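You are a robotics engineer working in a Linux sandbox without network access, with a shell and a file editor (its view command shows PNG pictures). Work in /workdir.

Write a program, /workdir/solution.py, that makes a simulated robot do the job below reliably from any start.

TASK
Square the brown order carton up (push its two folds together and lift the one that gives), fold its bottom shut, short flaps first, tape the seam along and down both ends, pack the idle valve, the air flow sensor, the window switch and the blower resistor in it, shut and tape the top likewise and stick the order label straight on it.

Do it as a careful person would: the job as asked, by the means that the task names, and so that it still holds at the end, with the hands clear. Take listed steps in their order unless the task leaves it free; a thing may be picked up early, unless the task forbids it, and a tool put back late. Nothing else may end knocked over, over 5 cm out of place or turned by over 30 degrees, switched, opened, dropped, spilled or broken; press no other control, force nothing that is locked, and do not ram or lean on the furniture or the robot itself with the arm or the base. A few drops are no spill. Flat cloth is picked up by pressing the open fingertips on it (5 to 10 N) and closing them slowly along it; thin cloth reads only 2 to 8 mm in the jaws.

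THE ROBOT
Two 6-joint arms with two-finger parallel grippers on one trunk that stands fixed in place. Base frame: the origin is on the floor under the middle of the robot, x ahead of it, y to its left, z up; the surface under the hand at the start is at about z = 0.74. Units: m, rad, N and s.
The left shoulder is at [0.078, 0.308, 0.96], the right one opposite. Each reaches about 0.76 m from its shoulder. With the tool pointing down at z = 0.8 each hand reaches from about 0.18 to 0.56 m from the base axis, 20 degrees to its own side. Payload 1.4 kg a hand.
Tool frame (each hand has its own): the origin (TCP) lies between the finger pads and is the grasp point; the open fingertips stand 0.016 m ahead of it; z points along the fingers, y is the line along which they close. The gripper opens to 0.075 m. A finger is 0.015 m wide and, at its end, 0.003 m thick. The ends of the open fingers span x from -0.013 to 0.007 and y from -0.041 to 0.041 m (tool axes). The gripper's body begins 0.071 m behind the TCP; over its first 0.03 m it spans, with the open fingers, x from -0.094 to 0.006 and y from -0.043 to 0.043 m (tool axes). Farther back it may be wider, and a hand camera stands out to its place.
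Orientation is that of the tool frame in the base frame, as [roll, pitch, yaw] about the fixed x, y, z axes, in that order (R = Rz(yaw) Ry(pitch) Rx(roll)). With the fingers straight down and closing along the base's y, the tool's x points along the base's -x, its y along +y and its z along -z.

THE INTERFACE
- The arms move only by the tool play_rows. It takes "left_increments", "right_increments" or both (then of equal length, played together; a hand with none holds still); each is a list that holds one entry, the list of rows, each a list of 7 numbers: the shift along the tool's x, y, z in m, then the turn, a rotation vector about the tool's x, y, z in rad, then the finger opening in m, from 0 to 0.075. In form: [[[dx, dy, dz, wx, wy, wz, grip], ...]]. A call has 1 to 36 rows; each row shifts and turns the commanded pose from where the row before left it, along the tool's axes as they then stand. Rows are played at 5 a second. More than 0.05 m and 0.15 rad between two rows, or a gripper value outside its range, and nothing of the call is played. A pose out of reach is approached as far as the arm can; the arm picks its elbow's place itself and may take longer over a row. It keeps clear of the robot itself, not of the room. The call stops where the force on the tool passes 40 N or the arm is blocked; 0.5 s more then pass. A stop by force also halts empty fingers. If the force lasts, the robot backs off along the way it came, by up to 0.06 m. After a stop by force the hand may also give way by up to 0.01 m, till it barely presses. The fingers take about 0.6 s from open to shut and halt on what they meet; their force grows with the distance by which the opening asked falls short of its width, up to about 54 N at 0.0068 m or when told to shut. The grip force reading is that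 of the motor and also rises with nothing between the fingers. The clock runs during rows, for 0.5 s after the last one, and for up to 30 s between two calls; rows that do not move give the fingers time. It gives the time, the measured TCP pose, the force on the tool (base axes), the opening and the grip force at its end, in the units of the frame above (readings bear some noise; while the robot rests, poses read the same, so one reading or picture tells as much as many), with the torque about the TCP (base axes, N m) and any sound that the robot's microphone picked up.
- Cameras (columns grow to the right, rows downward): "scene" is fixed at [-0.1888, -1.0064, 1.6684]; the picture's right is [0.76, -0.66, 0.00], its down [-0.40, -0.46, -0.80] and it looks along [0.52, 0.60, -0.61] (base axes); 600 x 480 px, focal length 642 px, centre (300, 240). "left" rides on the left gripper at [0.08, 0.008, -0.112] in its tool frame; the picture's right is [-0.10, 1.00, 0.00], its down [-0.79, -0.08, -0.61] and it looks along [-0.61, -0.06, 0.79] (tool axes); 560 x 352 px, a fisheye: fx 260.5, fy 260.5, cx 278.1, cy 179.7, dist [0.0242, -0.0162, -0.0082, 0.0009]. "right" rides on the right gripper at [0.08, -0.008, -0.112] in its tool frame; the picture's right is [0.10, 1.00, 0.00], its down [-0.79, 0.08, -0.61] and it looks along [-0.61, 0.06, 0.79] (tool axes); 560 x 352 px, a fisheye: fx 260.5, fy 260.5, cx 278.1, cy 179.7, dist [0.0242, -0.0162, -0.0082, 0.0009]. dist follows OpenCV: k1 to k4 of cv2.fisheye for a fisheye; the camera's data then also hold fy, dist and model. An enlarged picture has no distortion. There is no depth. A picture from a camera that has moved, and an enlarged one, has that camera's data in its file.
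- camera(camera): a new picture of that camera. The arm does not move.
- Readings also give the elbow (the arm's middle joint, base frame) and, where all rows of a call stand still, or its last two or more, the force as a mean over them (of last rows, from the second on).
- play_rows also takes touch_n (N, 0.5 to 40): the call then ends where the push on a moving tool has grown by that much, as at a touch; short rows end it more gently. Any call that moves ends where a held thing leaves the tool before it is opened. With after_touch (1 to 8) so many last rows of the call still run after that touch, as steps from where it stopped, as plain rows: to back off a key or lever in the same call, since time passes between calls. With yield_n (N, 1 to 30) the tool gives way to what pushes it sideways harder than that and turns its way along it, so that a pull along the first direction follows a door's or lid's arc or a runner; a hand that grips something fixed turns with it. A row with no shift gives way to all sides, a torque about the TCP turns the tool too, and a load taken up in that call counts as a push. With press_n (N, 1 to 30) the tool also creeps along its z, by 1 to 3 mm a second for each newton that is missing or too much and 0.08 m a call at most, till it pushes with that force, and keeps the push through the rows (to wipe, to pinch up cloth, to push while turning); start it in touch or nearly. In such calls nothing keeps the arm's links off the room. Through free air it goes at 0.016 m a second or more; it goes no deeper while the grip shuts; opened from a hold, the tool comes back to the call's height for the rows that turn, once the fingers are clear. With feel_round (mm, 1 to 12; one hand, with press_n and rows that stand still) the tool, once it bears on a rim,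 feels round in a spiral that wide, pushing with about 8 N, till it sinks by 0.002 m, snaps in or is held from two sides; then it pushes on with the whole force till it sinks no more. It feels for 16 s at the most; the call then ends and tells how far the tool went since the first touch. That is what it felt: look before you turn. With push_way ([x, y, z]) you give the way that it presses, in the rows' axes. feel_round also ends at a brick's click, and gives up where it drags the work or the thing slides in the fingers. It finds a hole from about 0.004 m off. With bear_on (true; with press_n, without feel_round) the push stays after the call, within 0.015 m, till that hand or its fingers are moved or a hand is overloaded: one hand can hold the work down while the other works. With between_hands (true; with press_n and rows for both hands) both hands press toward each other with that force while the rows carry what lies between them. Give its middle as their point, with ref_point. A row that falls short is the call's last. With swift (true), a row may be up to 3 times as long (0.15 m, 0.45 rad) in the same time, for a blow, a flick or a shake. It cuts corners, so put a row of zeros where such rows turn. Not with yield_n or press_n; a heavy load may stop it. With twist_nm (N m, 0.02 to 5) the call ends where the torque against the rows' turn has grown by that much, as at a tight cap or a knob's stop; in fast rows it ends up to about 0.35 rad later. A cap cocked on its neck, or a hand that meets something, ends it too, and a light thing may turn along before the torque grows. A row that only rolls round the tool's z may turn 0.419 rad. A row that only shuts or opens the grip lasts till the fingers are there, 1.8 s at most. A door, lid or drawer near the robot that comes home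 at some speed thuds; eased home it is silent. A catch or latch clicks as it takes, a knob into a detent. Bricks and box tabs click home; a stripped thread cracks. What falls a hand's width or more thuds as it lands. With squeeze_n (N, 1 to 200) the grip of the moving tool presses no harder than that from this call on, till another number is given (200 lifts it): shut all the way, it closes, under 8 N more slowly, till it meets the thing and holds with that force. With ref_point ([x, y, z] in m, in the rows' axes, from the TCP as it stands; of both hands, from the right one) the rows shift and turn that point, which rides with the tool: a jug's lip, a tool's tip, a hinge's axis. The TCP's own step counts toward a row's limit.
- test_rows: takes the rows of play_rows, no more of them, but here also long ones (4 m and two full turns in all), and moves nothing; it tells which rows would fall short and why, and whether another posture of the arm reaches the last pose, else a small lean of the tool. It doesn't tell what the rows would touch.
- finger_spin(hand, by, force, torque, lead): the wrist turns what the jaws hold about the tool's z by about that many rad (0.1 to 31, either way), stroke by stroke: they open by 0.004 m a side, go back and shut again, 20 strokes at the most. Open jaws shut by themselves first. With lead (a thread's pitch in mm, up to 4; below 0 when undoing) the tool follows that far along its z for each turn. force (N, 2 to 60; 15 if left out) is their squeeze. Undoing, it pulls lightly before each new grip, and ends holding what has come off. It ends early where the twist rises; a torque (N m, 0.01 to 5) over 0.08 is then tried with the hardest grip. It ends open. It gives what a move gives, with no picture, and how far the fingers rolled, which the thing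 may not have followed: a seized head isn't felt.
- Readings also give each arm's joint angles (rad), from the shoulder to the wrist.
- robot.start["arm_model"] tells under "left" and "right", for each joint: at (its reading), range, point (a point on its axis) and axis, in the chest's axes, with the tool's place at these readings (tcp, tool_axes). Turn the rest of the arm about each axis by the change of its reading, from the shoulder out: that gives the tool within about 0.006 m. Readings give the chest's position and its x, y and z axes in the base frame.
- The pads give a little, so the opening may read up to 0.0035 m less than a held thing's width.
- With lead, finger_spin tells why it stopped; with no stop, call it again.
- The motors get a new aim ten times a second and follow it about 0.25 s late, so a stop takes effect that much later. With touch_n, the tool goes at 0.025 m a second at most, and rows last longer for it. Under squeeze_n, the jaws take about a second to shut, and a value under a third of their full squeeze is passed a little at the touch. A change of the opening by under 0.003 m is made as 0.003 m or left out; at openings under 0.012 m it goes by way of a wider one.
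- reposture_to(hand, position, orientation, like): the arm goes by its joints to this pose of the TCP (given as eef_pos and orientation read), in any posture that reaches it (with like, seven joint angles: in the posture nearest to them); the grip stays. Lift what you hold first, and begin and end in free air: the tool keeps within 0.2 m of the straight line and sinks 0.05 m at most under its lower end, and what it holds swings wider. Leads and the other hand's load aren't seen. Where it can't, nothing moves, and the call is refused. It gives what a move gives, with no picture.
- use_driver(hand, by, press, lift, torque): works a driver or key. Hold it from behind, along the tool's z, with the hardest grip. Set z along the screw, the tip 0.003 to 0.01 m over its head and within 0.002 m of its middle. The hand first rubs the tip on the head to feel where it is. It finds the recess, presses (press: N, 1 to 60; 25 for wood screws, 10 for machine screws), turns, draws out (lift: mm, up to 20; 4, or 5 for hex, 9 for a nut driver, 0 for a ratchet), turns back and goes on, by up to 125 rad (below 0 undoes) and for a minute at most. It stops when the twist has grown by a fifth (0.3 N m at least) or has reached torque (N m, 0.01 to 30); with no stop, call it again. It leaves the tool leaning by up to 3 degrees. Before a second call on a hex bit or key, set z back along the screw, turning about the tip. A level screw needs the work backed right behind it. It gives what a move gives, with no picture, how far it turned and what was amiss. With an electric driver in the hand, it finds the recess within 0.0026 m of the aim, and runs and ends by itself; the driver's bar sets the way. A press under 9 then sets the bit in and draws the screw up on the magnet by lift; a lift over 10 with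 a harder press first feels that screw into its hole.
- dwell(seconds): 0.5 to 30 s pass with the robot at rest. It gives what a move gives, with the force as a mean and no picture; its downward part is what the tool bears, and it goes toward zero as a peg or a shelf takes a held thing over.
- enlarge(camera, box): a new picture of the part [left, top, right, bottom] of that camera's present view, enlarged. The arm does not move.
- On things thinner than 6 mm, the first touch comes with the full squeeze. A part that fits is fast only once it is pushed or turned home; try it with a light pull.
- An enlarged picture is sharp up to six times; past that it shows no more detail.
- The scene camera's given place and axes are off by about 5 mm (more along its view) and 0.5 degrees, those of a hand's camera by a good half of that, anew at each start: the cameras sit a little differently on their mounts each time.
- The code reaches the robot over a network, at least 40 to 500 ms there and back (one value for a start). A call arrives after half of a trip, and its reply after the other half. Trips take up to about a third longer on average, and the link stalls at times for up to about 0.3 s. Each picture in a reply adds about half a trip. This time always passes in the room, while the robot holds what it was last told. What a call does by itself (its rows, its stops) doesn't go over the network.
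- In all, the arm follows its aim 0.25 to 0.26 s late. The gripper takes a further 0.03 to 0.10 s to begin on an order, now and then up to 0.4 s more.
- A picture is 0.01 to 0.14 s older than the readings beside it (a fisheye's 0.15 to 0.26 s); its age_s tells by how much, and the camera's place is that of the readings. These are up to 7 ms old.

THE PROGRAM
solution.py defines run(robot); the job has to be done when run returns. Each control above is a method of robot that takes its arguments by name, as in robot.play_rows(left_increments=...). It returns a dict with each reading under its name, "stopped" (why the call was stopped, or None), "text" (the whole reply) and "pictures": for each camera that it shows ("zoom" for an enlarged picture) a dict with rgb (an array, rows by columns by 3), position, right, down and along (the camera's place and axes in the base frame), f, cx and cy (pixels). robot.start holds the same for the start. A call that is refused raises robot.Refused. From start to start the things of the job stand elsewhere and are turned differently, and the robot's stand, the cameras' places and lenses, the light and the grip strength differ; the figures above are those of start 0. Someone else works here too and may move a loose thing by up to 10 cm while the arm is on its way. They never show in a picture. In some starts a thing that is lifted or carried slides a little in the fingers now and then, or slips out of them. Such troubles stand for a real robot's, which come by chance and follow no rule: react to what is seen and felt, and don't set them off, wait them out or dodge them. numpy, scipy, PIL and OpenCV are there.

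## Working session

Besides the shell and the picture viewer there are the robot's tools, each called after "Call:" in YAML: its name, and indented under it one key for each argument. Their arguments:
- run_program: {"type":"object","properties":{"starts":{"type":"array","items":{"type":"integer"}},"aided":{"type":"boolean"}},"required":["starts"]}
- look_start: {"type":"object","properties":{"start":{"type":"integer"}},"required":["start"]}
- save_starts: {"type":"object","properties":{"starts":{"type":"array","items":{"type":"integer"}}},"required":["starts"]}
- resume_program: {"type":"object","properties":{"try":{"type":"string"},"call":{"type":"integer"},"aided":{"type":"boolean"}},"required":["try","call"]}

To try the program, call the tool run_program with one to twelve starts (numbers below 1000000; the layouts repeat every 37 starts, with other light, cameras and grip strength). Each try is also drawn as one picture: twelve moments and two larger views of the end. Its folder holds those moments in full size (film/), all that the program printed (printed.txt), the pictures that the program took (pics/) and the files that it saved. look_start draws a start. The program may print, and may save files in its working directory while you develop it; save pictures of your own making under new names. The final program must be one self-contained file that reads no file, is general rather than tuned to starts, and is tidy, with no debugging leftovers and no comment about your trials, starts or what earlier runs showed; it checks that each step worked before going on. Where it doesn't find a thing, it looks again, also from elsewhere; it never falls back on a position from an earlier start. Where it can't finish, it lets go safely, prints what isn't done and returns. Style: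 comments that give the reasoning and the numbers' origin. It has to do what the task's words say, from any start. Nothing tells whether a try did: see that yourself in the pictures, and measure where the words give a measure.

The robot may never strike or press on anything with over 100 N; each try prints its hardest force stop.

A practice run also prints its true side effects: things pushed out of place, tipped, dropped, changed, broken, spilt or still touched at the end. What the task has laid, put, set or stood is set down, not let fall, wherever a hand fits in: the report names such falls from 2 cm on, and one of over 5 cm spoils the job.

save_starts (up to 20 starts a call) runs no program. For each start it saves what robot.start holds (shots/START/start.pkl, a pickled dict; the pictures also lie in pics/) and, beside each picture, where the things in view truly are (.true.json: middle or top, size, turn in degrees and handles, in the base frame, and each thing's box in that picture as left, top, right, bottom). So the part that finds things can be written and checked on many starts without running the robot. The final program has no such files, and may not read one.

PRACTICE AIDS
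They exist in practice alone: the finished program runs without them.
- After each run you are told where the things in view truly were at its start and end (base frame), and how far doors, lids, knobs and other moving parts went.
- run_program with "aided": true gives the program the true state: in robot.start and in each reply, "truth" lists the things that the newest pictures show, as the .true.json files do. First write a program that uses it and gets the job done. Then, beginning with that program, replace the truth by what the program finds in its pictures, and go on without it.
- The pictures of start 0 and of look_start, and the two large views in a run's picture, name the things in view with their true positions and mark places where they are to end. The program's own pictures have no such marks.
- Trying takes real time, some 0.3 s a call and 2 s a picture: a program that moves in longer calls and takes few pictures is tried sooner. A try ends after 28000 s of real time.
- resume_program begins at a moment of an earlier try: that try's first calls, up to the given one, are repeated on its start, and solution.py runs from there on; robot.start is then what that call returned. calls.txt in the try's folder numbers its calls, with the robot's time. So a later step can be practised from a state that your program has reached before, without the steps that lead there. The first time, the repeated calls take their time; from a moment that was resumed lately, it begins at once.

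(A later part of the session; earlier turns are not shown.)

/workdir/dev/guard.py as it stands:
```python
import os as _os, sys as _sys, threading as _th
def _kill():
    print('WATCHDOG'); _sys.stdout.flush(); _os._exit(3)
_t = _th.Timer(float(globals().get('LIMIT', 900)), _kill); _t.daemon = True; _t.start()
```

View /workdir/tmp/a.png

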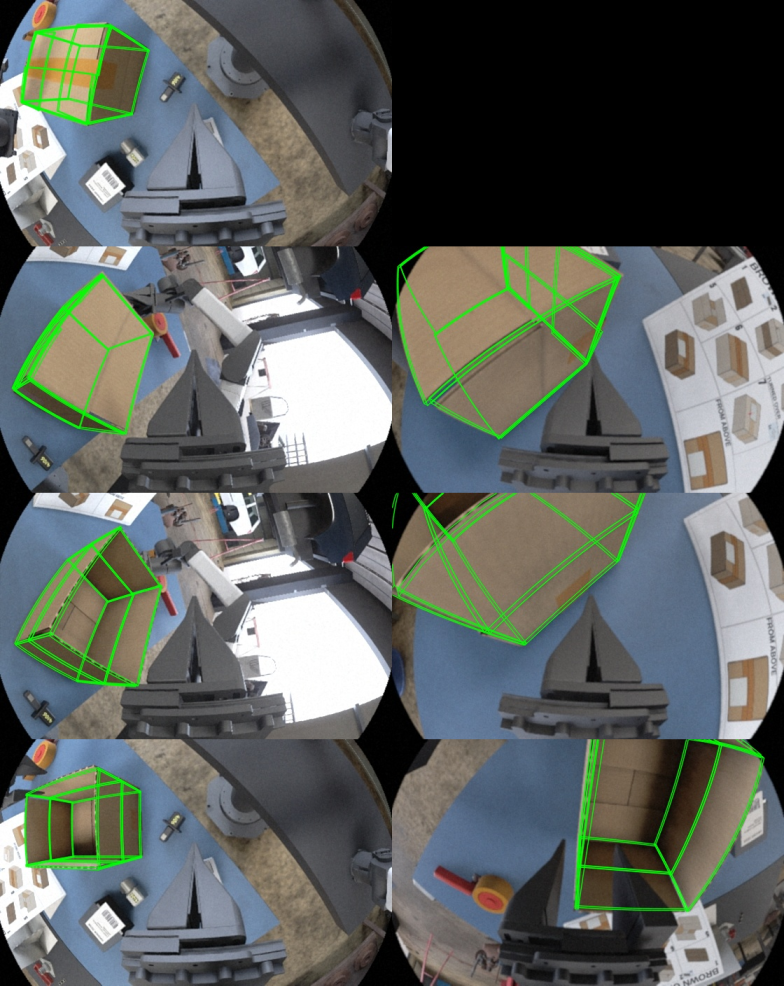

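```bash
cd /workdir && wc -l dev/*.py && cat dev/mods && cat dev/mk.sh && cat dev/m_tape.py
```

```text
   121 dev/base.py
    93 dev/dbg.py
    40 dev/dry.py
     4 dev/guard.py
    81 dev/kin.py
    24 dev/lay.py
   165 dev/m_arm.py
    59 dev/m_body.py
   159 dev/m_carry.py
    44 dev/m_carton.py
   102 dev/m_erect.py
   112 dev/m_eyes.py
   187 dev/m_find.py
    98 dev/m_fold.py
   173 dev/m_kin.py
   166 dev/m_plan.py
    77 dev/m_shove.py
   171 dev/m_tape.py
    37 dev/m_things.py
   131 dev/m_view.py
    14 dev/mont.py
    18 dev/off.py
    54 dev/old_twist.py
     9 dev/stubs.py
     2 dev/sub.py
    33 dev/x_fold.py
     0 dev/x_gun.py
  2174 total
m_kin m_arm m_body m_plan m_view m_eyes m_carton m_things m_find m_shove m_erect m_fold m_carry m_tape dbg x_fold
#!/bin/bash
# usage: mk.sh mod1 mod2 ... (stdin = experiment)
cd /workdir; (for m in "$@"; do cat dev/$m.py; echo; done; cat; cat dev/guard.py) > solution.py; python3 -m py_compile solution.py

# ------------------------------------------------------------------ taping

ROLLING = 7.0                                 # N; the tape takes from about 4 N on


def gun_grip(slant, rolled=False, along=-0.052):
    """The tool in the gun's frame: on the handle, slant degrees to it, and if rolled with the camera towards the nose."""
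    return pose((along, HANDLE_Y, -0.003), frame_zy(rot(Y, slant) @ X, -Y if rolled else Y))


def gun_at(along, height, lean):
    """The gun in the carton's frame, its roller over the seam, its handle leaning towards the near end."""
    R = frame_zx(-Y, rot(Y, -lean) @ -Z)
    return held_at((along, 0, height), R, ROLLER)


# Where the roller goes, as place along the seam, height over it and the handle's lean: up the far end,
# along the seam and down the near end. There the handle has to lean over, or the roll would meet the carton.
OFF_WALL, OFF_TOP = LONG / 2 + CARD + ROLLER_RADIUS, CARD / 2 + ROLLER_RADIUS
UP = [(OFF_WALL, -0.047, 0), (OFF_WALL, -0.012, 5)]
ALONG = [(0.112, OFF_TOP, 15), (0.04, OFF_TOP, 20), (-0.03, OFF_TOP, 25), (-0.115, OFF_TOP, 40)]
DOWN = [(-OFF_WALL, -0.014, 52), (-OFF_WALL, -0.055, 52)]
TAPING_GRIP = gun_grip(75, True)
PLAIN_GRIPS = np.array([gun_grip(slant, False, along) for along in (-0.052, -0.085, -0.12) for slant in (75, 90, 60, 45, 32)])


def gun_load(grip):
    return np.c_[at(inv(grip), GUN_BALLS[:, :3]), GUN_BALLS[:, 3]]


class Taping(Carrying):

    def workplace(self):
        """Where the carton stands best: clear of things, the gun's whole way within the right arm's reach, the top within the left's."""
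        places, room = self.places(range(-80, -19, 5))
        shoulder = np.linalg.inv(places) @ (*FOOT[LEFT], 1)
        # The left arm has to pass the gun on the seam's left, so the seam points about at its shoulder.
        costs = over(0.07 - room, 0.035) + over(length(shoulder[:, :2]) - 0.58, 0.07) + over(-shoulder[:, 1], 0.06)
        boxes = self.boxes("carton", "gun")
        for along, height, lean in DOWN + UP + ALONG + [(0.16, -0.047, 0), (0.14, 0.025, 12), (-0.15, 0.025, 52)]:
            hopeful = costs < costs.min() + 30
            poses = places[hopeful] @ gun_at(along, height, lean) @ TAPING_GRIP
            costs[hopeful] += self.strain(RIGHT, poses, boxes, opening=0.022, alone=True, load=gun_load(TAPING_GRIP))[1] / 2
        note(self, RIGHT, [places[costs.argmin()] @ gun_at(*UP[0]) @ TAPING_GRIP], [costs.min()])
        return places[costs.argmin()]

    def look_for_gun(self):
        points = np.vstack(corners_of(gun_boxes(self.gun)))
        views = []
        for again in range(3):
            views.append(self.look_at(RIGHT, points, 0.3 + 0.05 * again, again))
            if again and self.find_gun(views):
                return
        raise Failed("the tape gun is not in sight")

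    def grip_costs(self, places, grips):
        """For the gun lying in each place, how hard each grip is."""
        poses = (places[:, None] @ grips).reshape(-1, 4, 4)
        costs = [self.strain(RIGHT, pose(z * Z) @ poses, self.boxes("gun"), touching=6, opening=0.06, alone=True)[1] for z in (0, 0.05)]
        return np.maximum(*costs).reshape(len(places), -1) + 0.07 * np.arange(len(grips))

    def shift_gun(self, place):
        costs = self.grip_costs(np.array([self.gun, place]), PLAIN_GRIPS).max(0)
        note(self, RIGHT, [self.gun @ PLAIN_GRIPS[costs.argmin()]], [costs.min()])
        self.take_gun(PLAIN_GRIPS[costs.argmin()])
        self.lay_gun(place)

    def fetch_gun(self):
        """For taping the hand has to hold the gun the other way round, which the wrist seldom allows
        where it lies. Then it is first laid down turned, well clear of the carton."""
        self.look_for_gun()
        if self.grip_costs(self.gun[None], TAPING_GRIP[None])[0, 0] > 1:
            places = all_standing(np.arange(0.3, 0.6, 0.03), np.arange(-0.72, -0.35, 0.03), range(0, 101, 10), self.gun[2, 3])
            corners = at_each(places, np.vstack(corners_of(gun_boxes(pose()))))
            costs = (self.grip_costs(places, TAPING_GRIP[None])[:, 0] + self.grip_costs(places, PLAIN_GRIPS[:1])[:, 0]
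                     + over(0.02 - within(self.outline, corners).min(1), 0.03) + 2 * remoteness(places, self.gun)
                     + over(0.3 - length((corners - self.carton.middle)[..., :2]).min(1), 0.05)
                     + over(0.05 - np.min([box.distance(corners).min(1) for box in self.boxes("gun")], 0), 0.02))
            note(self, RIGHT, [places[costs.argmin()] @ TAPING_GRIP], [costs.min()])
            self.shift_gun(places[costs.argmin()])
            self.look_for_gun()
        self.take_gun(TAPING_GRIP)

    def take_gun(self, grip):
        arm, T = self.arm[RIGHT], self.gun @ grip
        self.go(RIGHT, pose(0.05 * Z) @ T, 0.06)
        self.line({RIGHT: T}, pace=0.012)
        self.settle(RIGHT)
        self.set_grip(RIGHT, 0, 6, squeeze_n=200)
        self.gun_hold, into_tool = grip, inv(grip)
        arm.weight, arm.weight_at, arm.push_at = GUN_WEIGHT, at(into_tool, GUN_BALANCE), at(into_tool, ROLLER)
        arm.load = gun_load(grip)
        del self.solids["gun"]
        self.line({RIGHT: pose(0.03 * Z) @ T}, pace=0.012)
        gun_error(self)

    def lay_gun(self, place):
        arm, T = self.arm[RIGHT], place @ self.gun_hold
        self.go(RIGHT, pose(0.03 * Z) @ T)
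        self.settle(RIGHT, within=0.004)
        self.line({RIGHT: T}, pace=0.006)
        arm.weight, arm.push_at, arm.load = 0, TIP, arm.load[:0]
        self.stay([RIGHT])
        self.set_grip(RIGHT, 0.06)
        self.line({RIGHT: pose(0.05 * Z) @ T})
        self.gun, self.solids["gun"] = place, gun_boxes(place)

    def rolling(self, station):
        return self.carton.frame @ gun_at(*station) @ self.gun_hold

    def holding_pose(self, options, opening, stations, lift):
        """The easiest of these poses for the left hand that leaves room for the gun at those stations."""
        boxes = self.boxes("carton") + self.carton.boxes(left=90, right=90)
        q, cost = self.strain(LEFT, options, boxes, touching=4, opening=opening, alone=True)
        cost += self.strain(LEFT, pose(lift * Z) @ options, boxes, touching=4, opening=opening, alone=True)[1]
        balls, sizes = body_balls(RIGHT, inverse(RIGHT, np.array([*map(self.rolling, stations)]))[0], 0.022, self.arm[RIGHT].load)
        good = np.argsort(cost)[:500]
        centres, radii = body_balls(LEFT, q[good], opening)
        free = (cdist(centres.reshape(-1, 3), balls.reshape(-1, 3)) - np.tile(sizes, len(balls))).min(1).reshape(len(good), -1) - radii
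        cost = cost[good] + (np.maximum(0.04 - free.min(1), 0) / 0.025) ** 3 + (1 + options[good, 2, 2])
        note(self, LEFT, [options[good[cost.argmin()]]], [cost.min(), 1000 + 1000 * free.min(1)[cost.argmin()]])
        return options[good[cost.argmin()]]

    def hold_flaps(self):
        """The long flaps spring back to 45 degrees. The open left hand presses them shut, one with each finger."""
        along, skew, lean, turned = grid((-0.08, -0.06, -0.04), range(-20, 21, 10), range(-30, 61, 5), (1, -1)).T
        way, lean = arm_plane(np.radians(skew)), np.radians(lean)[:, None]
        R = frame_zy(np.sin(lean) * way[0] - np.cos(lean) * Z, turned[:, None] * way[1])
        T = self.holding_pose(self.carton.frame @ held_at(along[:, None] * X + CARD / 2 * Z, R), OPEN, UP + ALONG[:2], 0.06)
        self.go(LEFT, pose(0.07 * Z) @ T, OPEN)
        self.settle(LEFT)
        self.line({LEFT: T}, pace=0.008, push={LEFT: -10 * Z})
        self.stay([LEFT], 4, push={LEFT: -16 * Z})
        self.carton.folded.update(left=90, right=90)
        self.expect(self.carton)

    def hold_beside(self):
        """The shut left hand on the left flap, near its wall."""
        spots = at(self.carton.frame, grid((-0.06, -0.02, 0.02), (0.055, 0.068), [CARD / 2]))
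        options = np.concatenate([held_at(spot, attitudes(LEFT, spot, range(10, 61, 5), rolls=range(-90, 91, 30))) for spot in spots])
        T = self.holding_pose(options, 0, ALONG[1:] + DOWN, 0.025)
        self.line({LEFT: pose(0.03 * Z) @ self.arm[LEFT].aim}, pace=0.006, push={LEFT: 0 * Z})
        self.go(LEFT, pose(0.025 * Z) @ T, 0)
        self.line({LEFT: T}, pace=0.006)
        self.stay([LEFT], 5, push={LEFT: -16 * Z})

    def roll(self, stations, push):
        """Set the roller down, press it on and roll."""
        self.line({RIGHT: self.rolling(stations[0])}, pace=0.005)
        self.stay([RIGHT], 4, push={RIGHT: self.carton.frame[:3, :3] @ push})
        gun_error(self)
        self.line({RIGHT: [*map(self.rolling, stations[1:])]}, pace=0.005)
        gun_error(self)

    def swing(self, *stations):
        """Round a corner through the air, for the roller would jump off the edge."""
        self.line({RIGHT: self.rolling(stations[0])}, pace=0.003, push={RIGHT: 0 * Z})
        self.line({RIGHT: [*map(self.rolling, stations[1:])]}, pace=0.008)

    def tape_seam(self):
        self.hold_flaps(); save(self, 'held')
        self.go(RIGHT, self.rolling((0.165, *UP[0][1:])))
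        self.settle(RIGHT)
        self.roll(UP, -6 * X)
        self.swing((0.14, 0, 8), (0.138, 0.025, 12), (0.112, 0.028, 15))
        self.roll(ALONG[:2], -ROLLING * Z)
        self.hold_beside()
        self.roll(ALONG[1:], -ROLLING * Z); save(self, 'corner')
        self.swing((-0.12, 0.025, 42), (-0.145, 0.022, 52), (-0.15, -0.014, 52))
        self.roll(DOWN, 6 * X); save(self, 'down')
```

```bash
cd /workdir && cat dev/m_kin.py dev/m_arm.py dev/m_body.py
```

```text
from itertools import product

import numpy as np
import cv2
from scipy.optimize import least_squares, minimize
from scipy.sparse.csgraph import dijkstra
from scipy.spatial.distance import cdist
from scipy.spatial.transform import Rotation

LEFT, RIGHT = SIDES = ("left", "right")
X, Y, Z = np.eye(3)


class Failed(Exception):
    """A step did not work and could not be put right."""


# ------------------------------------------------------------------ geometry

def length(v):
    return np.linalg.norm(v, axis=-1)


def unit(v):
    v = np.asarray(v, float)
    return v / (length(v)[..., None] + 1e-12)


def dot(a, b):
    return (np.asarray(a) * b).sum(-1)


def cross(a, b):
    a, b = np.asarray(a), np.asarray(b)
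    return a[..., [1, 2, 0]] * b[..., [2, 0, 1]] - a[..., [2, 0, 1]] * b[..., [1, 2, 0]]


def turn_by(vector):
    return cv2.Rodrigues(np.asarray(vector, float))[0]


def turn_of(R):
    return Rotation.from_matrix(R).as_rotvec()


def rot(axis, degrees):
    return turn_by(unit(axis) * np.radians(degrees))


def pose(p=(0, 0, 0), R=np.eye(3)):
    T = np.zeros(np.broadcast_shapes(np.shape(p)[:-1], np.shape(R)[:-2]) + (4, 4))
    T[..., :3, :3], T[..., :3, 3], T[..., 3, 3] = R, p, 1
    return T


def standing(x, y, yaw, z):
    return pose((x, y, z), rot(Z, yaw))


def inv(T):
    return pose(-T[:3, :3].T @ T[:3, 3], T[:3, :3].T)


def at(T, points):
    return np.asarray(points, float) @ T[:3, :3].T + T[:3, 3]


def frame_zx(z, x):
    z = unit(z)
    x = unit(x - z * dot(z, x)[..., None])
    return np.stack([x, cross(z, x), z + 0 * x], -1)


def frame_zy(z, y):
    return frame_zx(z, cross(y, z))


def between(A, B, t):
    turn = turn_of(A[:3, :3].T @ B[:3, :3])
    return pose(A[:3, 3] * (1 - t) + B[:3, 3] * t, A[:3, :3] @ turn_by(turn * t))


def apart(A, B):
    """Distance and angle between two poses."""
    cosine = (np.trace(A[:3, :3].T @ B[:3, :3]) - 1) / 2
    return np.linalg.norm(A[:3, 3] - B[:3, 3]), np.arccos(np.clip(cosine, -1, 1))


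def heading(v):
    return np.degrees(np.arctan2(v[1], v[0]))


def wrap(degrees, period=360):
    return (degrees + period / 2) % period - period / 2


# ------------------------------------------------------------------ kinematics
# Lengths and ranges are those of robot.start["arm_model"]: a turntable, three
# pitch joints in one upright plane, then the wrist's yaw and roll.

FOOT = {LEFT: np.array([0.06, 0.3, 0.96]), RIGHT: np.array([0.06, -0.3, 0.96])}
SHOULDER, UPPER, FORE, WRIST = 0.02, 0.264, 0.2523, 0.074
FORE_BEND = np.arctan2(0.06, 0.245)
WRIST_IN_TOOL = np.array([-0.044, 0, -0.1663])
LOW = np.array([-2.58, -1.536, 0.035, -1.536, -1.536, -2.059])
HIGH = np.array([2.58, 2.059, 3.054, 1.536, 1.536, 2.059])
SWEEP = np.array([0.45, 0.45, 0.4, 0.26, 0.22, 0.2])      # about how far the hand moves for a radian of each joint
TIP = np.array([0, 0, 0.016])
OPEN = 0.075


def arm_plane(q1):
    """Unit vectors along and across the upright plane that the arm works in."""
    zero = np.zeros_like(q1)
    return np.stack([np.cos(q1), np.sin(q1), zero], -1), np.stack([-np.sin(q1), np.cos(q1), zero], -1)


def inverse(side, T):
    """Joint angles for one tool pose or many, and the room left to the nearest limit (rad; 0.1 m of reach is 1)."""
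    x, z = T[..., :3, 0], T[..., :3, 2]
    wrist = T[..., :3, :3] @ WRIST_IN_TOOL + T[..., :3, 3] - FOOT[side]
    q1 = np.arctan2(wrist[..., 1], wrist[..., 0])
    out, across = arm_plane(q1)
    pitch = np.arctan2(dot(z, out), z[..., 2]) % (2 * np.pi)
    q5 = np.arcsin(np.clip(dot(z, across), -1, 1))
    x0 = np.cos(pitch)[..., None] * out - np.sin(pitch)[..., None] * Z
    q6 = np.arctan2(dot(cross(x0, x), z), dot(x0, x))
    r = dot(wrist, out) - WRIST * np.sin(pitch) - SHOULDER
    h = wrist[..., 2] - WRIST * np.cos(pitch)
    span = np.hypot(r, h)
    bend = np.arccos(np.clip((span ** 2 - UPPER ** 2 - FORE ** 2) / (2 * UPPER * FORE), -1, 1))
    q2 = np.arctan2(r, h) - np.arctan2(FORE * np.sin(bend), UPPER + FORE * np.cos(bend))
    q3 = bend + FORE_BEND
    q = np.stack([q1, q2, q3, pitch - q2 - q3, q5, q6], -1)
    return q, np.minimum(np.minimum(q - LOW, HIGH - q).min(-1), 10 * (UPPER + FORE - span))


def skeleton(side, q):
    """Tool pose, and a point and the axis of each joint, for one set of joint angles or many."""
    q = np.asarray(q, float)
    out, across = arm_plane(q[..., 0])
    q2, q3, q4, q5, q6 = (q[..., k, None] for k in range(1, 6))

    def lean(angle):
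        return np.sin(angle) * out + np.cos(angle) * Z

    pitch = q2 + q3 + q4
    shoulder = FOOT[side] + SHOULDER * out
    elbow = shoulder + UPPER * lean(q2)
    cuff = elbow + FORE * lean(q2 + q3 - FORE_BEND)
    wrist = cuff + WRIST * lean(pitch)
    z = np.cos(q5) * lean(pitch) + np.sin(q5) * across
    x0 = lean(pitch + np.pi / 2)
    x = np.cos(q6) * x0 + np.sin(q6) * cross(z, x0)
    R = np.stack([x, cross(z, x), z], -1)
    points = np.stack([FOOT[side] + 0 * out, shoulder, elbow, cuff, wrist, wrist], -2)
    axes = np.stack([Z + 0 * out, across, across, across, -x0, z], -2)
    return pose(wrist - R @ WRIST_IN_TOOL, R), points, axes


def forward(side, q):
    return skeleton(side, q)[0]


def lever(side, q, point):
    """How a point of the tool moves with each joint (6 x 3)."""
    T, points, axes = skeleton(side, q)
    return cross(axes, at(T, point) - points)


def held_at(point, R, in_tool=TIP):
    """The tool pose that puts a point of the tool, by default the fingertips, there."""
    return pose(np.asarray(point, float) - R @ in_tool, R)

# ------------------------------------------------------------------ moving the soft arms
# Each joint is a spring with dry friction. Both figures come from the lag of the
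# joint readings behind the command, set against the force and torque readings.

STIFFNESS = np.array([76, 76, 76, 9.6, 9.4, 10])
# Beyond the motors, unseen by the readings, a joint has some play and sags for each metre of the
# hand's lever. These two come from matching the hand cameras' pictures over many postures.
PLAY = np.radians([0.16, 0.03, 0, 0, 0.09, 0.09])
SAG, HAND_BALANCE = np.radians([0, 1.0, 1.2, 3.2, 6.0, 0]), np.array([-0.04, 0, -0.13])


def friction_lag(q):
    return np.radians([0.38, max(0.3, 1.0 + 0.9 * np.sin(q[1])), 1.05, 0.9, 0.8, 0.67])


class Arm:
    """Where one arm is meant to be, and the command that gets it there."""

    def __init__(self, side, readings):
        self.side, self.readings = side, readings
        self.offset = np.zeros(6)             # how far each joint truly lies from its reading
        self.mount = pose()                   # and the camera from its given place
        self.sliding = np.zeros(6)            # the way each joint last went, -1 to 1
        self.q, self.sent = self.joints, self.reading
        self.trim = np.zeros(6)               # what the spring model leaves unexplained
        self.push, self.push_at = np.zeros(3), TIP
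        self.weight, self.weight_at = 0.0, TIP
        self.grip = float(np.clip(self.gap, 0, OPEN))
        self.load = np.zeros((0, 4))          # balls (x, y, z, radius) round what it holds

    @property
    def reading(self):
        turn = Rotation.from_euler("xyz", self.readings[self.side + "_orientation"])
        return pose(self.readings[self.side + "_eef_pos"], turn.as_matrix())

    def unread(self, q):
        return self.offset - PLAY * self.sliding - SAG * lever(self.side, q, HAND_BALANCE)[:, 2]

    @property
    def joints(self):
        q = inverse(self.side, self.reading)[0]
        return q + self.unread(q)

    @property
    def tool(self):
        return forward(self.side, self.joints)

    @property
    def tip(self):
        return at(self.tool, TIP)

    @property
    def aim(self):
        return forward(self.side, self.q)

    @property
    def gap(self):
        return self.readings[self.side + "_finger_gap"]

    @property
    def force(self):
        return np.array(self.readings[self.side + "_ft_force"])

    def command(self, q, push):
        """The pose to send so that friction, load and push leave the joints at q."""
        self.sliding = np.clip(self.sliding + (q - self.q) / np.radians(0.25), -1, 1)
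        self.q, self.push = q, push
        torque = lever(self.side, q, self.push_at) @ push + lever(self.side, q, self.weight_at) @ (self.weight * Z)
        ahead = q - self.unread(q) + friction_lag(q) * self.sliding + self.trim + torque / STIFFNESS
        return forward(self.side, np.clip(ahead, LOW + [0, 0, 0.3, 0.005, 0.005, 0.005], HIGH - 0.005))


class Arms:
    """Plays joint paths and straight lines on one arm or both."""

    def __init__(self, robot):
        self.robot = robot
        self.readings = dict(robot.start)
        self.arm = {side: Arm(side, self.readings) for side in SIDES}

    def call(self, control, **arguments):
        reply = getattr(self.robot, control)(**arguments)
        self.readings.update(reply)
        return reply

    def play(self, paths, push=None, grip=None, **options):
        """paths: joint angles by side, one per row. push: the force to exert at the end, or one per row.
        grip: the opening, or the first and last one. Gives the reason if it was stopped."""
        count = max(len(path) for path in paths.values())
        targets, openings = {}, {}
        for side, path in paths.items():
            arm = self.arm[side]
            openings[side] = np.linspace(*np.broadcast_to((grip or {}).get(side, arm.grip), 2), count + 1)[1:]
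            arm.grip = float(openings[side][-1])
            forces = np.asarray((push or {}).get(side, arm.push), float)
            if forces.ndim == 1:
                forces = np.linspace(arm.push, forces, count + 1)[1:]
            path = list(path) + [path[-1]] * (count - len(path))
            targets[side] = [arm.command(q, force) for q, force in zip(path, forces)]
        rows = {side: [] for side in paths}
        for k in range(count):
            # A row may span 0.05 m and 0.15 rad at most.
            steps = [np.divide(apart(self.arm[side].sent, targets[side][k]), (0.048, 0.145)) for side in paths]
            pieces = int(1 + np.max(steps))
            for side in paths:
                arm = self.arm[side]
                begin = arm.sent
                for piece in range(1, pieces + 1):
                    T = between(begin, targets[side][k], piece / pieces)
                    step, arm.sent = inv(arm.sent) @ T, T
                    rows[side].append([float(v) for v in (*step[:3, 3], *turn_of(step[:3, :3]), openings[side][k])])
        for first in range(0, max(map(len, rows.values())), 36):
            part = {side + "_increments": [rows[side][first:first + 36]] for side in paths}
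            reply = self.call("play_rows", **part, **options)
            stop = reply["stopped"] or ("out of reach" if "out of reach" in reply["text"] else None)
            if stop:
                # After a stop the robot takes its present pose as the command.
                for side in paths:
                    arm = self.arm[side]
                    arm.q, arm.sent, arm.sliding, arm.push = arm.joints, arm.reading, np.zeros(6), np.zeros(3)
                return stop
        return None

    def line(self, ways, pace=0.025, rest=0, **options):
        """Straight lines through the poses given by side, at pace metres a row."""
        ways = {side: way if isinstance(way, list) else [way] for side, way in ways.items()}
        paths = {side: [] for side in ways}
        now = {side: self.arm[side].aim for side in ways}
        for k in range(max(map(len, ways.values()))):
            goal = {side: way[min(k, len(way) - 1)] for side, way in ways.items()}
            count = int(1 + np.max([np.divide(apart(now[side], goal[side]), (pace, 4 * pace)) for side in ways]))
            for side in ways:
                for i in range(1, count + 1):
                    q, room = inverse(side, between(now[side], goal[side], i / count))
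                    if room < -0.1:
                        raise Failed("the %s arm cannot reach" % side)
                    paths[side].append(np.clip(q, LOW, HIGH))
            now = goal
        return self.play({side: path + path[-1:] * rest for side, path in paths.items()}, **options)

    def stay(self, sides, rows=2, **options):
        return self.play({side: [self.arm[side].q] * rows for side in sides}, **options)

    def set_grip(self, side, opening, rows=4, **options):
        return self.stay([side], rows, grip={side: opening}, **options)

    def settle(self, *sides, within=0.0015):
        """In free air: trim the command until the joints read what they should."""
        for _ in range(3):
            off = [side for side in sides if np.linalg.norm(
                at(self.arm[side].tool, self.arm[side].push_at) - at(self.arm[side].aim, self.arm[side].push_at)) > within]
            if not off:
                return
            for side in off:
                arm = self.arm[side]
                short = arm.q - arm.joints
                wrong = np.abs(short) > np.radians(0.12)
                onward = wrong & (short * arm.sliding > 0.8 * np.abs(short))
                arm.trim = np.clip(arm.trim + short * np.where(onward, 1.0, 0.5 * wrong), -0.06, 0.06)
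                arm.sliding = np.where(wrong, np.sign(short), arm.sliding)
            self.stay(off)

    def wait(self, seconds):
        self.call("dwell", seconds=seconds)

# ------------------------------------------------------------------ what may collide
# The arm and hand are a set of balls, everything else is boxes.

# One finger: x, distance outward from its pad, z and radius. It is a triangular
# plate, straight along its +x edge and thickening towards the palm.
FINGER = np.array([[0.000, 0.000, 0.010, 0.006], [-0.008, 0.001, -0.006, 0.009], [-0.003, 0.006, -0.026, 0.010],
                   [-0.031, 0.006, -0.026, 0.011], [-0.008, 0.012, -0.053, 0.016], [-0.045, 0.012, -0.053, 0.018],
                   [-0.078, 0.010, -0.063, 0.016]])
# Palm, motor, camera stalk, camera and the ends of the fingers' rails: x, y, z and radius.
PALM = np.array([[-0.044, 0, -0.092, 0.049], [-0.044, 0, -0.135, 0.036], [0.010, 0, -0.138, 0.014],
                 [0.048, 0, -0.132, 0.014], [0.088, 0, -0.125, 0.028]]
                + [[x, y, -0.08, 0.012] for x in (-0.012, -0.076) for y in (-0.037, 0.037)])
# The four long edges of the shut fingers: where each begins at the tip, and the way it runs.
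RIDGE_START = np.array([[x, y, 0.016] for x in (0.007, -0.008) for y in (0.003, -0.003)])
RIDGE_WAY = np.array([[x, y, -1] for x in (0, -1) for y in (0.36, -0.36)])


def hand_balls(opening):
    fingers = [(FINGER + [0, opening / 2, 0, 0]) * [1, sign, 1, 1] for sign in (1, -1)]
    return np.vstack([np.stack(fingers, 1).reshape(-1, 4), PALM])


def body_balls(side, q, opening, load=np.zeros((0, 4))):
    """Centres (... x n x 3) and radii of the balls of hand, load and arm; the two fingertips come first."""
    T, points, axes = skeleton(side, q)
    riding = np.vstack([hand_balls(opening), load])
    shoulder, elbow, cuff, wrist = (points[..., k, :] for k in range(1, 5))
    # The forearm is cranked: it leaves the elbow 0.06 m off the joint.
    chord = unit(cuff - elbow)
    crank = cuff - 0.245 * (np.cos(FORE_BEND) * chord + np.sin(FORE_BEND) * cross(axes[..., 1, :], chord))
    links = [(wrist, 0.04), (wrist + 0.062 * axes[..., 4, :], 0.044), (cuff, 0.048), (elbow, 0.06)]
    links += [(cuff + t * (crank - cuff), 0.042) for t in (0.2, 0.4, 0.6, 0.8, 1.0)]
    links += [(shoulder + t * (elbow - shoulder), 0.048) for t in (0.0, 0.25, 0.5, 0.75)]
    centres = np.concatenate([riding[:, :3] @ np.swapaxes(T[..., :3, :3], -1, -2) + T[..., None, :3, 3],
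                              np.stack([centre for centre, _ in links], -2)], -2)
    return centres, np.concatenate([riding[:, 3], [radius for _, radius in links]])


class Box:
    """A box, given by a frame and its lowest and highest corner in that frame."""

    SIGNS = np.array([[x, y, z] for x in (-1, 1) for y in (-1, 1) for z in (-1, 1)])

    def __init__(self, frame, low, high):
        self.frame = frame @ pose((np.asarray(low) + high) / 2)
        self.half = (np.asarray(high) - low) / 2

    def distance(self, points):
        """Below 0 inside."""
        beyond = np.abs((points - self.frame[:3, 3]) @ self.frame[:3, :3]) - self.half
        return length(np.maximum(beyond, 0)) + np.minimum(beyond.max(-1), 0)

    def corners(self):
        return at(self.frame, self.SIGNS * self.half)


# The beam that carries both arms, and the mast behind them, as the scene camera shows them.
TRUNK = [Box(pose(), (-0.1, -0.44, 0.77), (0.17, 0.44, 0.85)), Box(pose(), (-0.1, -0.07, 0), (0.04, 0.07, 1.7))]
```

```bash
cd /workdir && cat dev/m_plan.py dev/m_carton.py tmp/run.py
```

```text
# ------------------------------------------------------------------ choosing poses and ways

def grid(*values):
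    return np.stack(np.meshgrid(*values, indexing="ij"), -1).reshape(-1, len(values)).astype(float)


def over(excess, tolerance):
    """A cost that is 0 without excess and 1 at the tolerance."""
    return (np.maximum(excess, 0) / tolerance) ** 2


def attitudes(side, point, leans=range(-30, 81, 10), swings=range(-45, 46, 15), rolls=range(-105, 106, 15)):
    """Tool orientations near a point: leaning away from the shoulder, swung to the side and rolled (degrees)."""
    lean, swing, roll = grid(leans, swings, rolls).T
    q = np.stack([heading(point - FOOT[side]) + 0 * lean, 0 * lean, 0 * lean, 180 - lean, swing, roll], -1)
    return forward(side, np.radians(q))[:, :3, :3]


def rise(R, normal):
    """By how many degrees the shut fingers rise from a face that their tips touch."""
    return np.degrees(np.arcsin((unit(RIDGE_WAY) @ np.swapaxes(R, -1, -2) @ normal).min(-1)))


def poking(point, R, normal):
    """Tool poses that put the foremost corner of the shut fingertips on a point of a face."""
    corners = RIDGE_START @ np.swapaxes(R, 1, 2)
    return pose(point - corners[np.arange(len(R)), (corners @ normal).argmin(1)], R)


def other(side):
    return LEFT if side == RIGHT else RIGHT


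class Planner(Arms):
    """Arms that know what stands round them."""

    def __init__(self, robot):
        super().__init__(robot)
        self.table = 0.74
        self.solids = {"trunk": TRUNK}

    def boxes(self, *without):
        return [box for name, boxes in self.solids.items() if name not in without for box in boxes]

    def gaps(self, side, q, boxes, opening=None, alone=False, load=None):
        """The centre of each ball of the arm and how clear it is of the table, the boxes and the other arm."""
        arm, mate = self.arm[side], self.arm[other(side)]
        load = arm.load if load is None else load
        centres, radii = body_balls(side, q, arm.grip if opening is None else opening, load)
        free = centres[..., 2] - self.table
        for box in boxes:
            free = np.minimum(free, box.distance(centres))
        # The hand and its load may also meet their own upper arm, whose balls come last.
        riding = len(FINGER) * 2 + len(PALM) + len(load)
        own = length(centres[..., :riding, None, :] - centres[..., None, -4:, :]) - radii[-4:]
        free[..., :riding] = np.minimum(free[..., :riding], own.min(-1))
        if not alone:
            balls, sizes = body_balls(mate.side, mate.q, mate.grip, mate.load)
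            free = np.minimum(free, (cdist(centres.reshape(-1, 3), balls) - sizes).min(-1).reshape(free.shape))
        return centres, free - radii

    def strain(self, side, poses, boxes, touching=2, **how):
        """Joint angles, and a cost that passes 1 as a joint nears its limit or a ball, but the first few, a box."""
        q, room = inverse(side, poses)
        cost = over(0.2 - room, 0.12) + 100 * (room < 0)
        near = room > -0.1
        free = self.gaps(side, q[near], boxes, **how)[1][:, touching:]
        cost[near] += ((np.maximum(0.025 - free, 0) / 0.018) ** 3).max(-1)
        return q, cost

    def choose(self, side, steps, boxes=None, liking=None, **how):
        """One pose from each step's options, so that the whole way is easy, clear and smooth. Gives its worst cost too."""
        total = before = None
        trail = []
        for k, options in enumerate(steps):
            q, cost = self.strain(side, options, boxes[k] if boxes else self.boxes(), **how)
            cost = cost + (liking[k] if liking else 0)
            keep = np.argsort(cost)[:400]
            q, cost = q[keep], cost[keep]
            onward = np.zeros((len(q), 1)) if k == 0 else total + 3 * cdist(q, before, "sqeuclidean")
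            trail.append((options[keep], cost, onward.argmin(1)))
            total, before = cost + onward.min(1), q
        way, worst, index = [], 0, total.argmin()
        for options, cost, came_from in trail[::-1]:
            way, worst, index = [options[index]] + way, max(worst, cost[index]), came_from[index]
        return way, worst

    def easiest(self, side, options, moves, boxes, liking=0, **how):
        """The option that is best at its worst when it is carried through these moves, and that cost."""
        costs = np.zeros(len(options))
        for k, move in enumerate(moves):
            hopeful = np.argsort(costs + liking)[:600 if k else None]
            costs[np.setdiff1d(np.arange(len(costs)), hopeful)] = np.inf
            costs[hopeful] = np.maximum(costs[hopeful], self.strain(side, move @ options[hopeful], boxes, **how)[1])
        return options[(costs + liking).argmin()], (costs + liking).min()

    def route(self, side, goal, opening):
        """A clear joint path: the shortest way through a cloud of postures, checked link by link."""
        arm, boxes = self.arm[side], self.boxes()
        ends = np.array([arm.q, goal])
        opening = max(opening, arm.grip)
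        end_centres, end_free = self.gaps(side, ends, boxes, opening)

        def link(a, b, step):
            return np.linspace(a, b, 2 + int(np.abs((b - a) * SWEEP).max() / step))

        def clear(a, b, margin):
            # The ends may lie close to something, so the margin opens like a funnel from them.
            centres, free = self.gaps(side, link(a, b, 0.008), boxes, opening)
            funnel = (end_free[:, None] + 0.2 * length(centres - end_centres[:, None])).min(0)
            return (free > np.minimum(margin, funnel - 0.004)).all()

        random = np.random.default_rng(0)
        tools = forward(side, ends)[random.integers(2, size=150)]
        away = random.uniform((-0.1, -0.1, 0), (0.06, 0.1, 0.25), (150, 3)) - 0.05 * tools[:, :3, 2]
        backed, room = inverse(side, pose(away * random.uniform(0.2, 1, (150, 1))) @ tools)
        loose = ends[0] + random.uniform(size=(150, 1)) * (goal - ends[0]) + random.normal(0, 0.35, (150, 6))
        cloud = np.vstack([backed[room > 0.03], np.clip(loose, LOW + 0.1, HIGH - 0.1)])
        for margin in (0.03, 0.015, 0.005):
            nodes = np.array([*ends, *(q for q in cloud if clear(q, q, margin))]) if not clear(*ends, margin) else ends
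            lengths = cdist(nodes * SWEEP, nodes * SWEEP) + 0.02
            for _ in range(300):
                before = dijkstra(lengths, indices=0, return_predecessors=True)[1]
                if before[1] < 0:
                    break
                chain = [1]
                while chain[0]:
                    chain.insert(0, before[chain[0]])
                links = list(zip(chain, chain[1:]))
                blocked = [pair for pair in links if not clear(*nodes[list(pair)], margin)]
                if not blocked:
                    return [q for pair in links for q in [*link(*nodes[list(pair)], 0.03)[1:], nodes[pair[1]]]]
                for pair in blocked:
                    lengths[pair] = 0
        raise Failed("the %s arm finds no clear way" % side)

    def go(self, side, T, opening=None):
        """Through free air to a pose."""
        opening = self.arm[side].grip if opening is None else opening
        goal, room = inverse(side, T)
        if room < -0.05:
            raise Failed("the %s arm cannot reach" % side)
        for _ in range(3):
            path = self.route(side, np.clip(goal, LOW, HIGH), opening)
            if not self.play({side: path}, push={side: np.zeros(3)}, grip={side: opening}):
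                return
        raise Failed("the %s arm is blocked on its way" % side)

    def go_both(self, poses):
        """With shut jaws. The arm whose goal is the clearer of the other arm goes first."""
        room = {side: self.gaps(side, inverse(side, T)[0], [], 0)[1][6:].min() for side, T in poses.items()}
        first = max(room, key=room.get)
        if room[first] < 0.02:
            self.make_room(first)
        for side in (first, other(first)):
            self.go(side, poses[side], 0)

    def park(self, side):
        """Drawn in and turned outward, high above the table."""
        T = forward(side, np.radians([-5 if side == LEFT else -35, -15, 85, 75, 0, 0]))
        if apart(T, self.arm[side].aim)[0] > 0.01:
            self.go(side, T)

    def make_room(self, side):
        self.park(other(side))

# ------------------------------------------------------------------ the carton
# Sizes between the creases, as measured on the carton; its weight in N as read while it hangs in the jaws.

LONG, SHORT, WALL, FLAP, CARD, CARTON_WEIGHT = 0.24, 0.17, 0.101, 0.085, 0.004, 1.1
NEAR, FAR = ENDS = ("near", "far")
INWARD = {NEAR: 0, RIGHT: 90, FAR: 180, LEFT: 270}


class Carton:
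    """The opened carton. Its frame lies amid the creases of the end in work, x along the seam, z out of that end.
    Its height runs from there to the other end, with that end's flaps while they are open."""

    def __init__(self, frame, height, shear=0.0, folded=None):
        self.frame, self.height, self.shear = frame, height, shear
        self.folded = dict(folded or dict.fromkeys(INWARD, 0.0))

    @property
    def middle(self):
        return at(self.frame, -WALL / 2 * Z)

    def moved(self, x=0.0, y=0.0, yaw=0.0, shear=0.0):
        move = standing(x, y, yaw, 0)
        return Carton(pose(self.middle) @ move @ pose(-self.middle) @ self.frame, self.height, self.shear + shear, self.folded)

    def crease(self, edge):
        """A frame on a flap's crease, x inward. The short flaps are creased one thickness lower."""
        R, shear = rot(Z, INWARD[edge]), rot(Z, self.shear)
        if edge in ENDS:
            return self.frame @ pose(R @ (-LONG / 2, 0, -CARD), shear @ R)
        return self.frame @ pose(shear @ R @ (-SHORT / 2, 0, 0), R)

    def flap(self, edge, angle=None):
        """That frame turned with the flap, which runs along its z."""
        return self.crease(edge) @ pose(R=rot(Y, self.folded[edge] if angle is None else angle))

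    def boxes(self, **angles):
        boxes = []
        for edge in INWARD:
            crease, half = self.crease(edge), np.array([CARD, SHORT if edge in ENDS else LONG, 0]) / 2
            depth = self.height - 2 * CARD * (edge in ENDS)
            flap = crease @ pose(R=rot(Y, angles.get(edge, self.folded[edge])))
            boxes += [Box(crease, -half - depth * Z, half), Box(flap, -half, half + FLAP * Z)]
        return boxes
def run(robot):
    global TRACE
    TRACE=not DRY
    g=Taping(robot)
    try:
        if DRY:
            g.find_all(); flat=g.flat
            g.expect(Carton(flat @ pose((0, -WALL / 2, (SHORT + CARD) / 2), rot(X, 90)), WALL + FLAP)); g.expect(Carton(g.workplace(),WALL+FLAP,0,dict(near=90,far=90,left=90,right=90)))
        else: load(g,RUN,'taped')
        g.find_carton(); g.turn_upright(); save(g,'upright'); g.bring_to(g.workplace()); save(g,'placed')
    except Failed as e:
        if DRY: raise
        print('FAILED',e)
RUN='066_start1'
```

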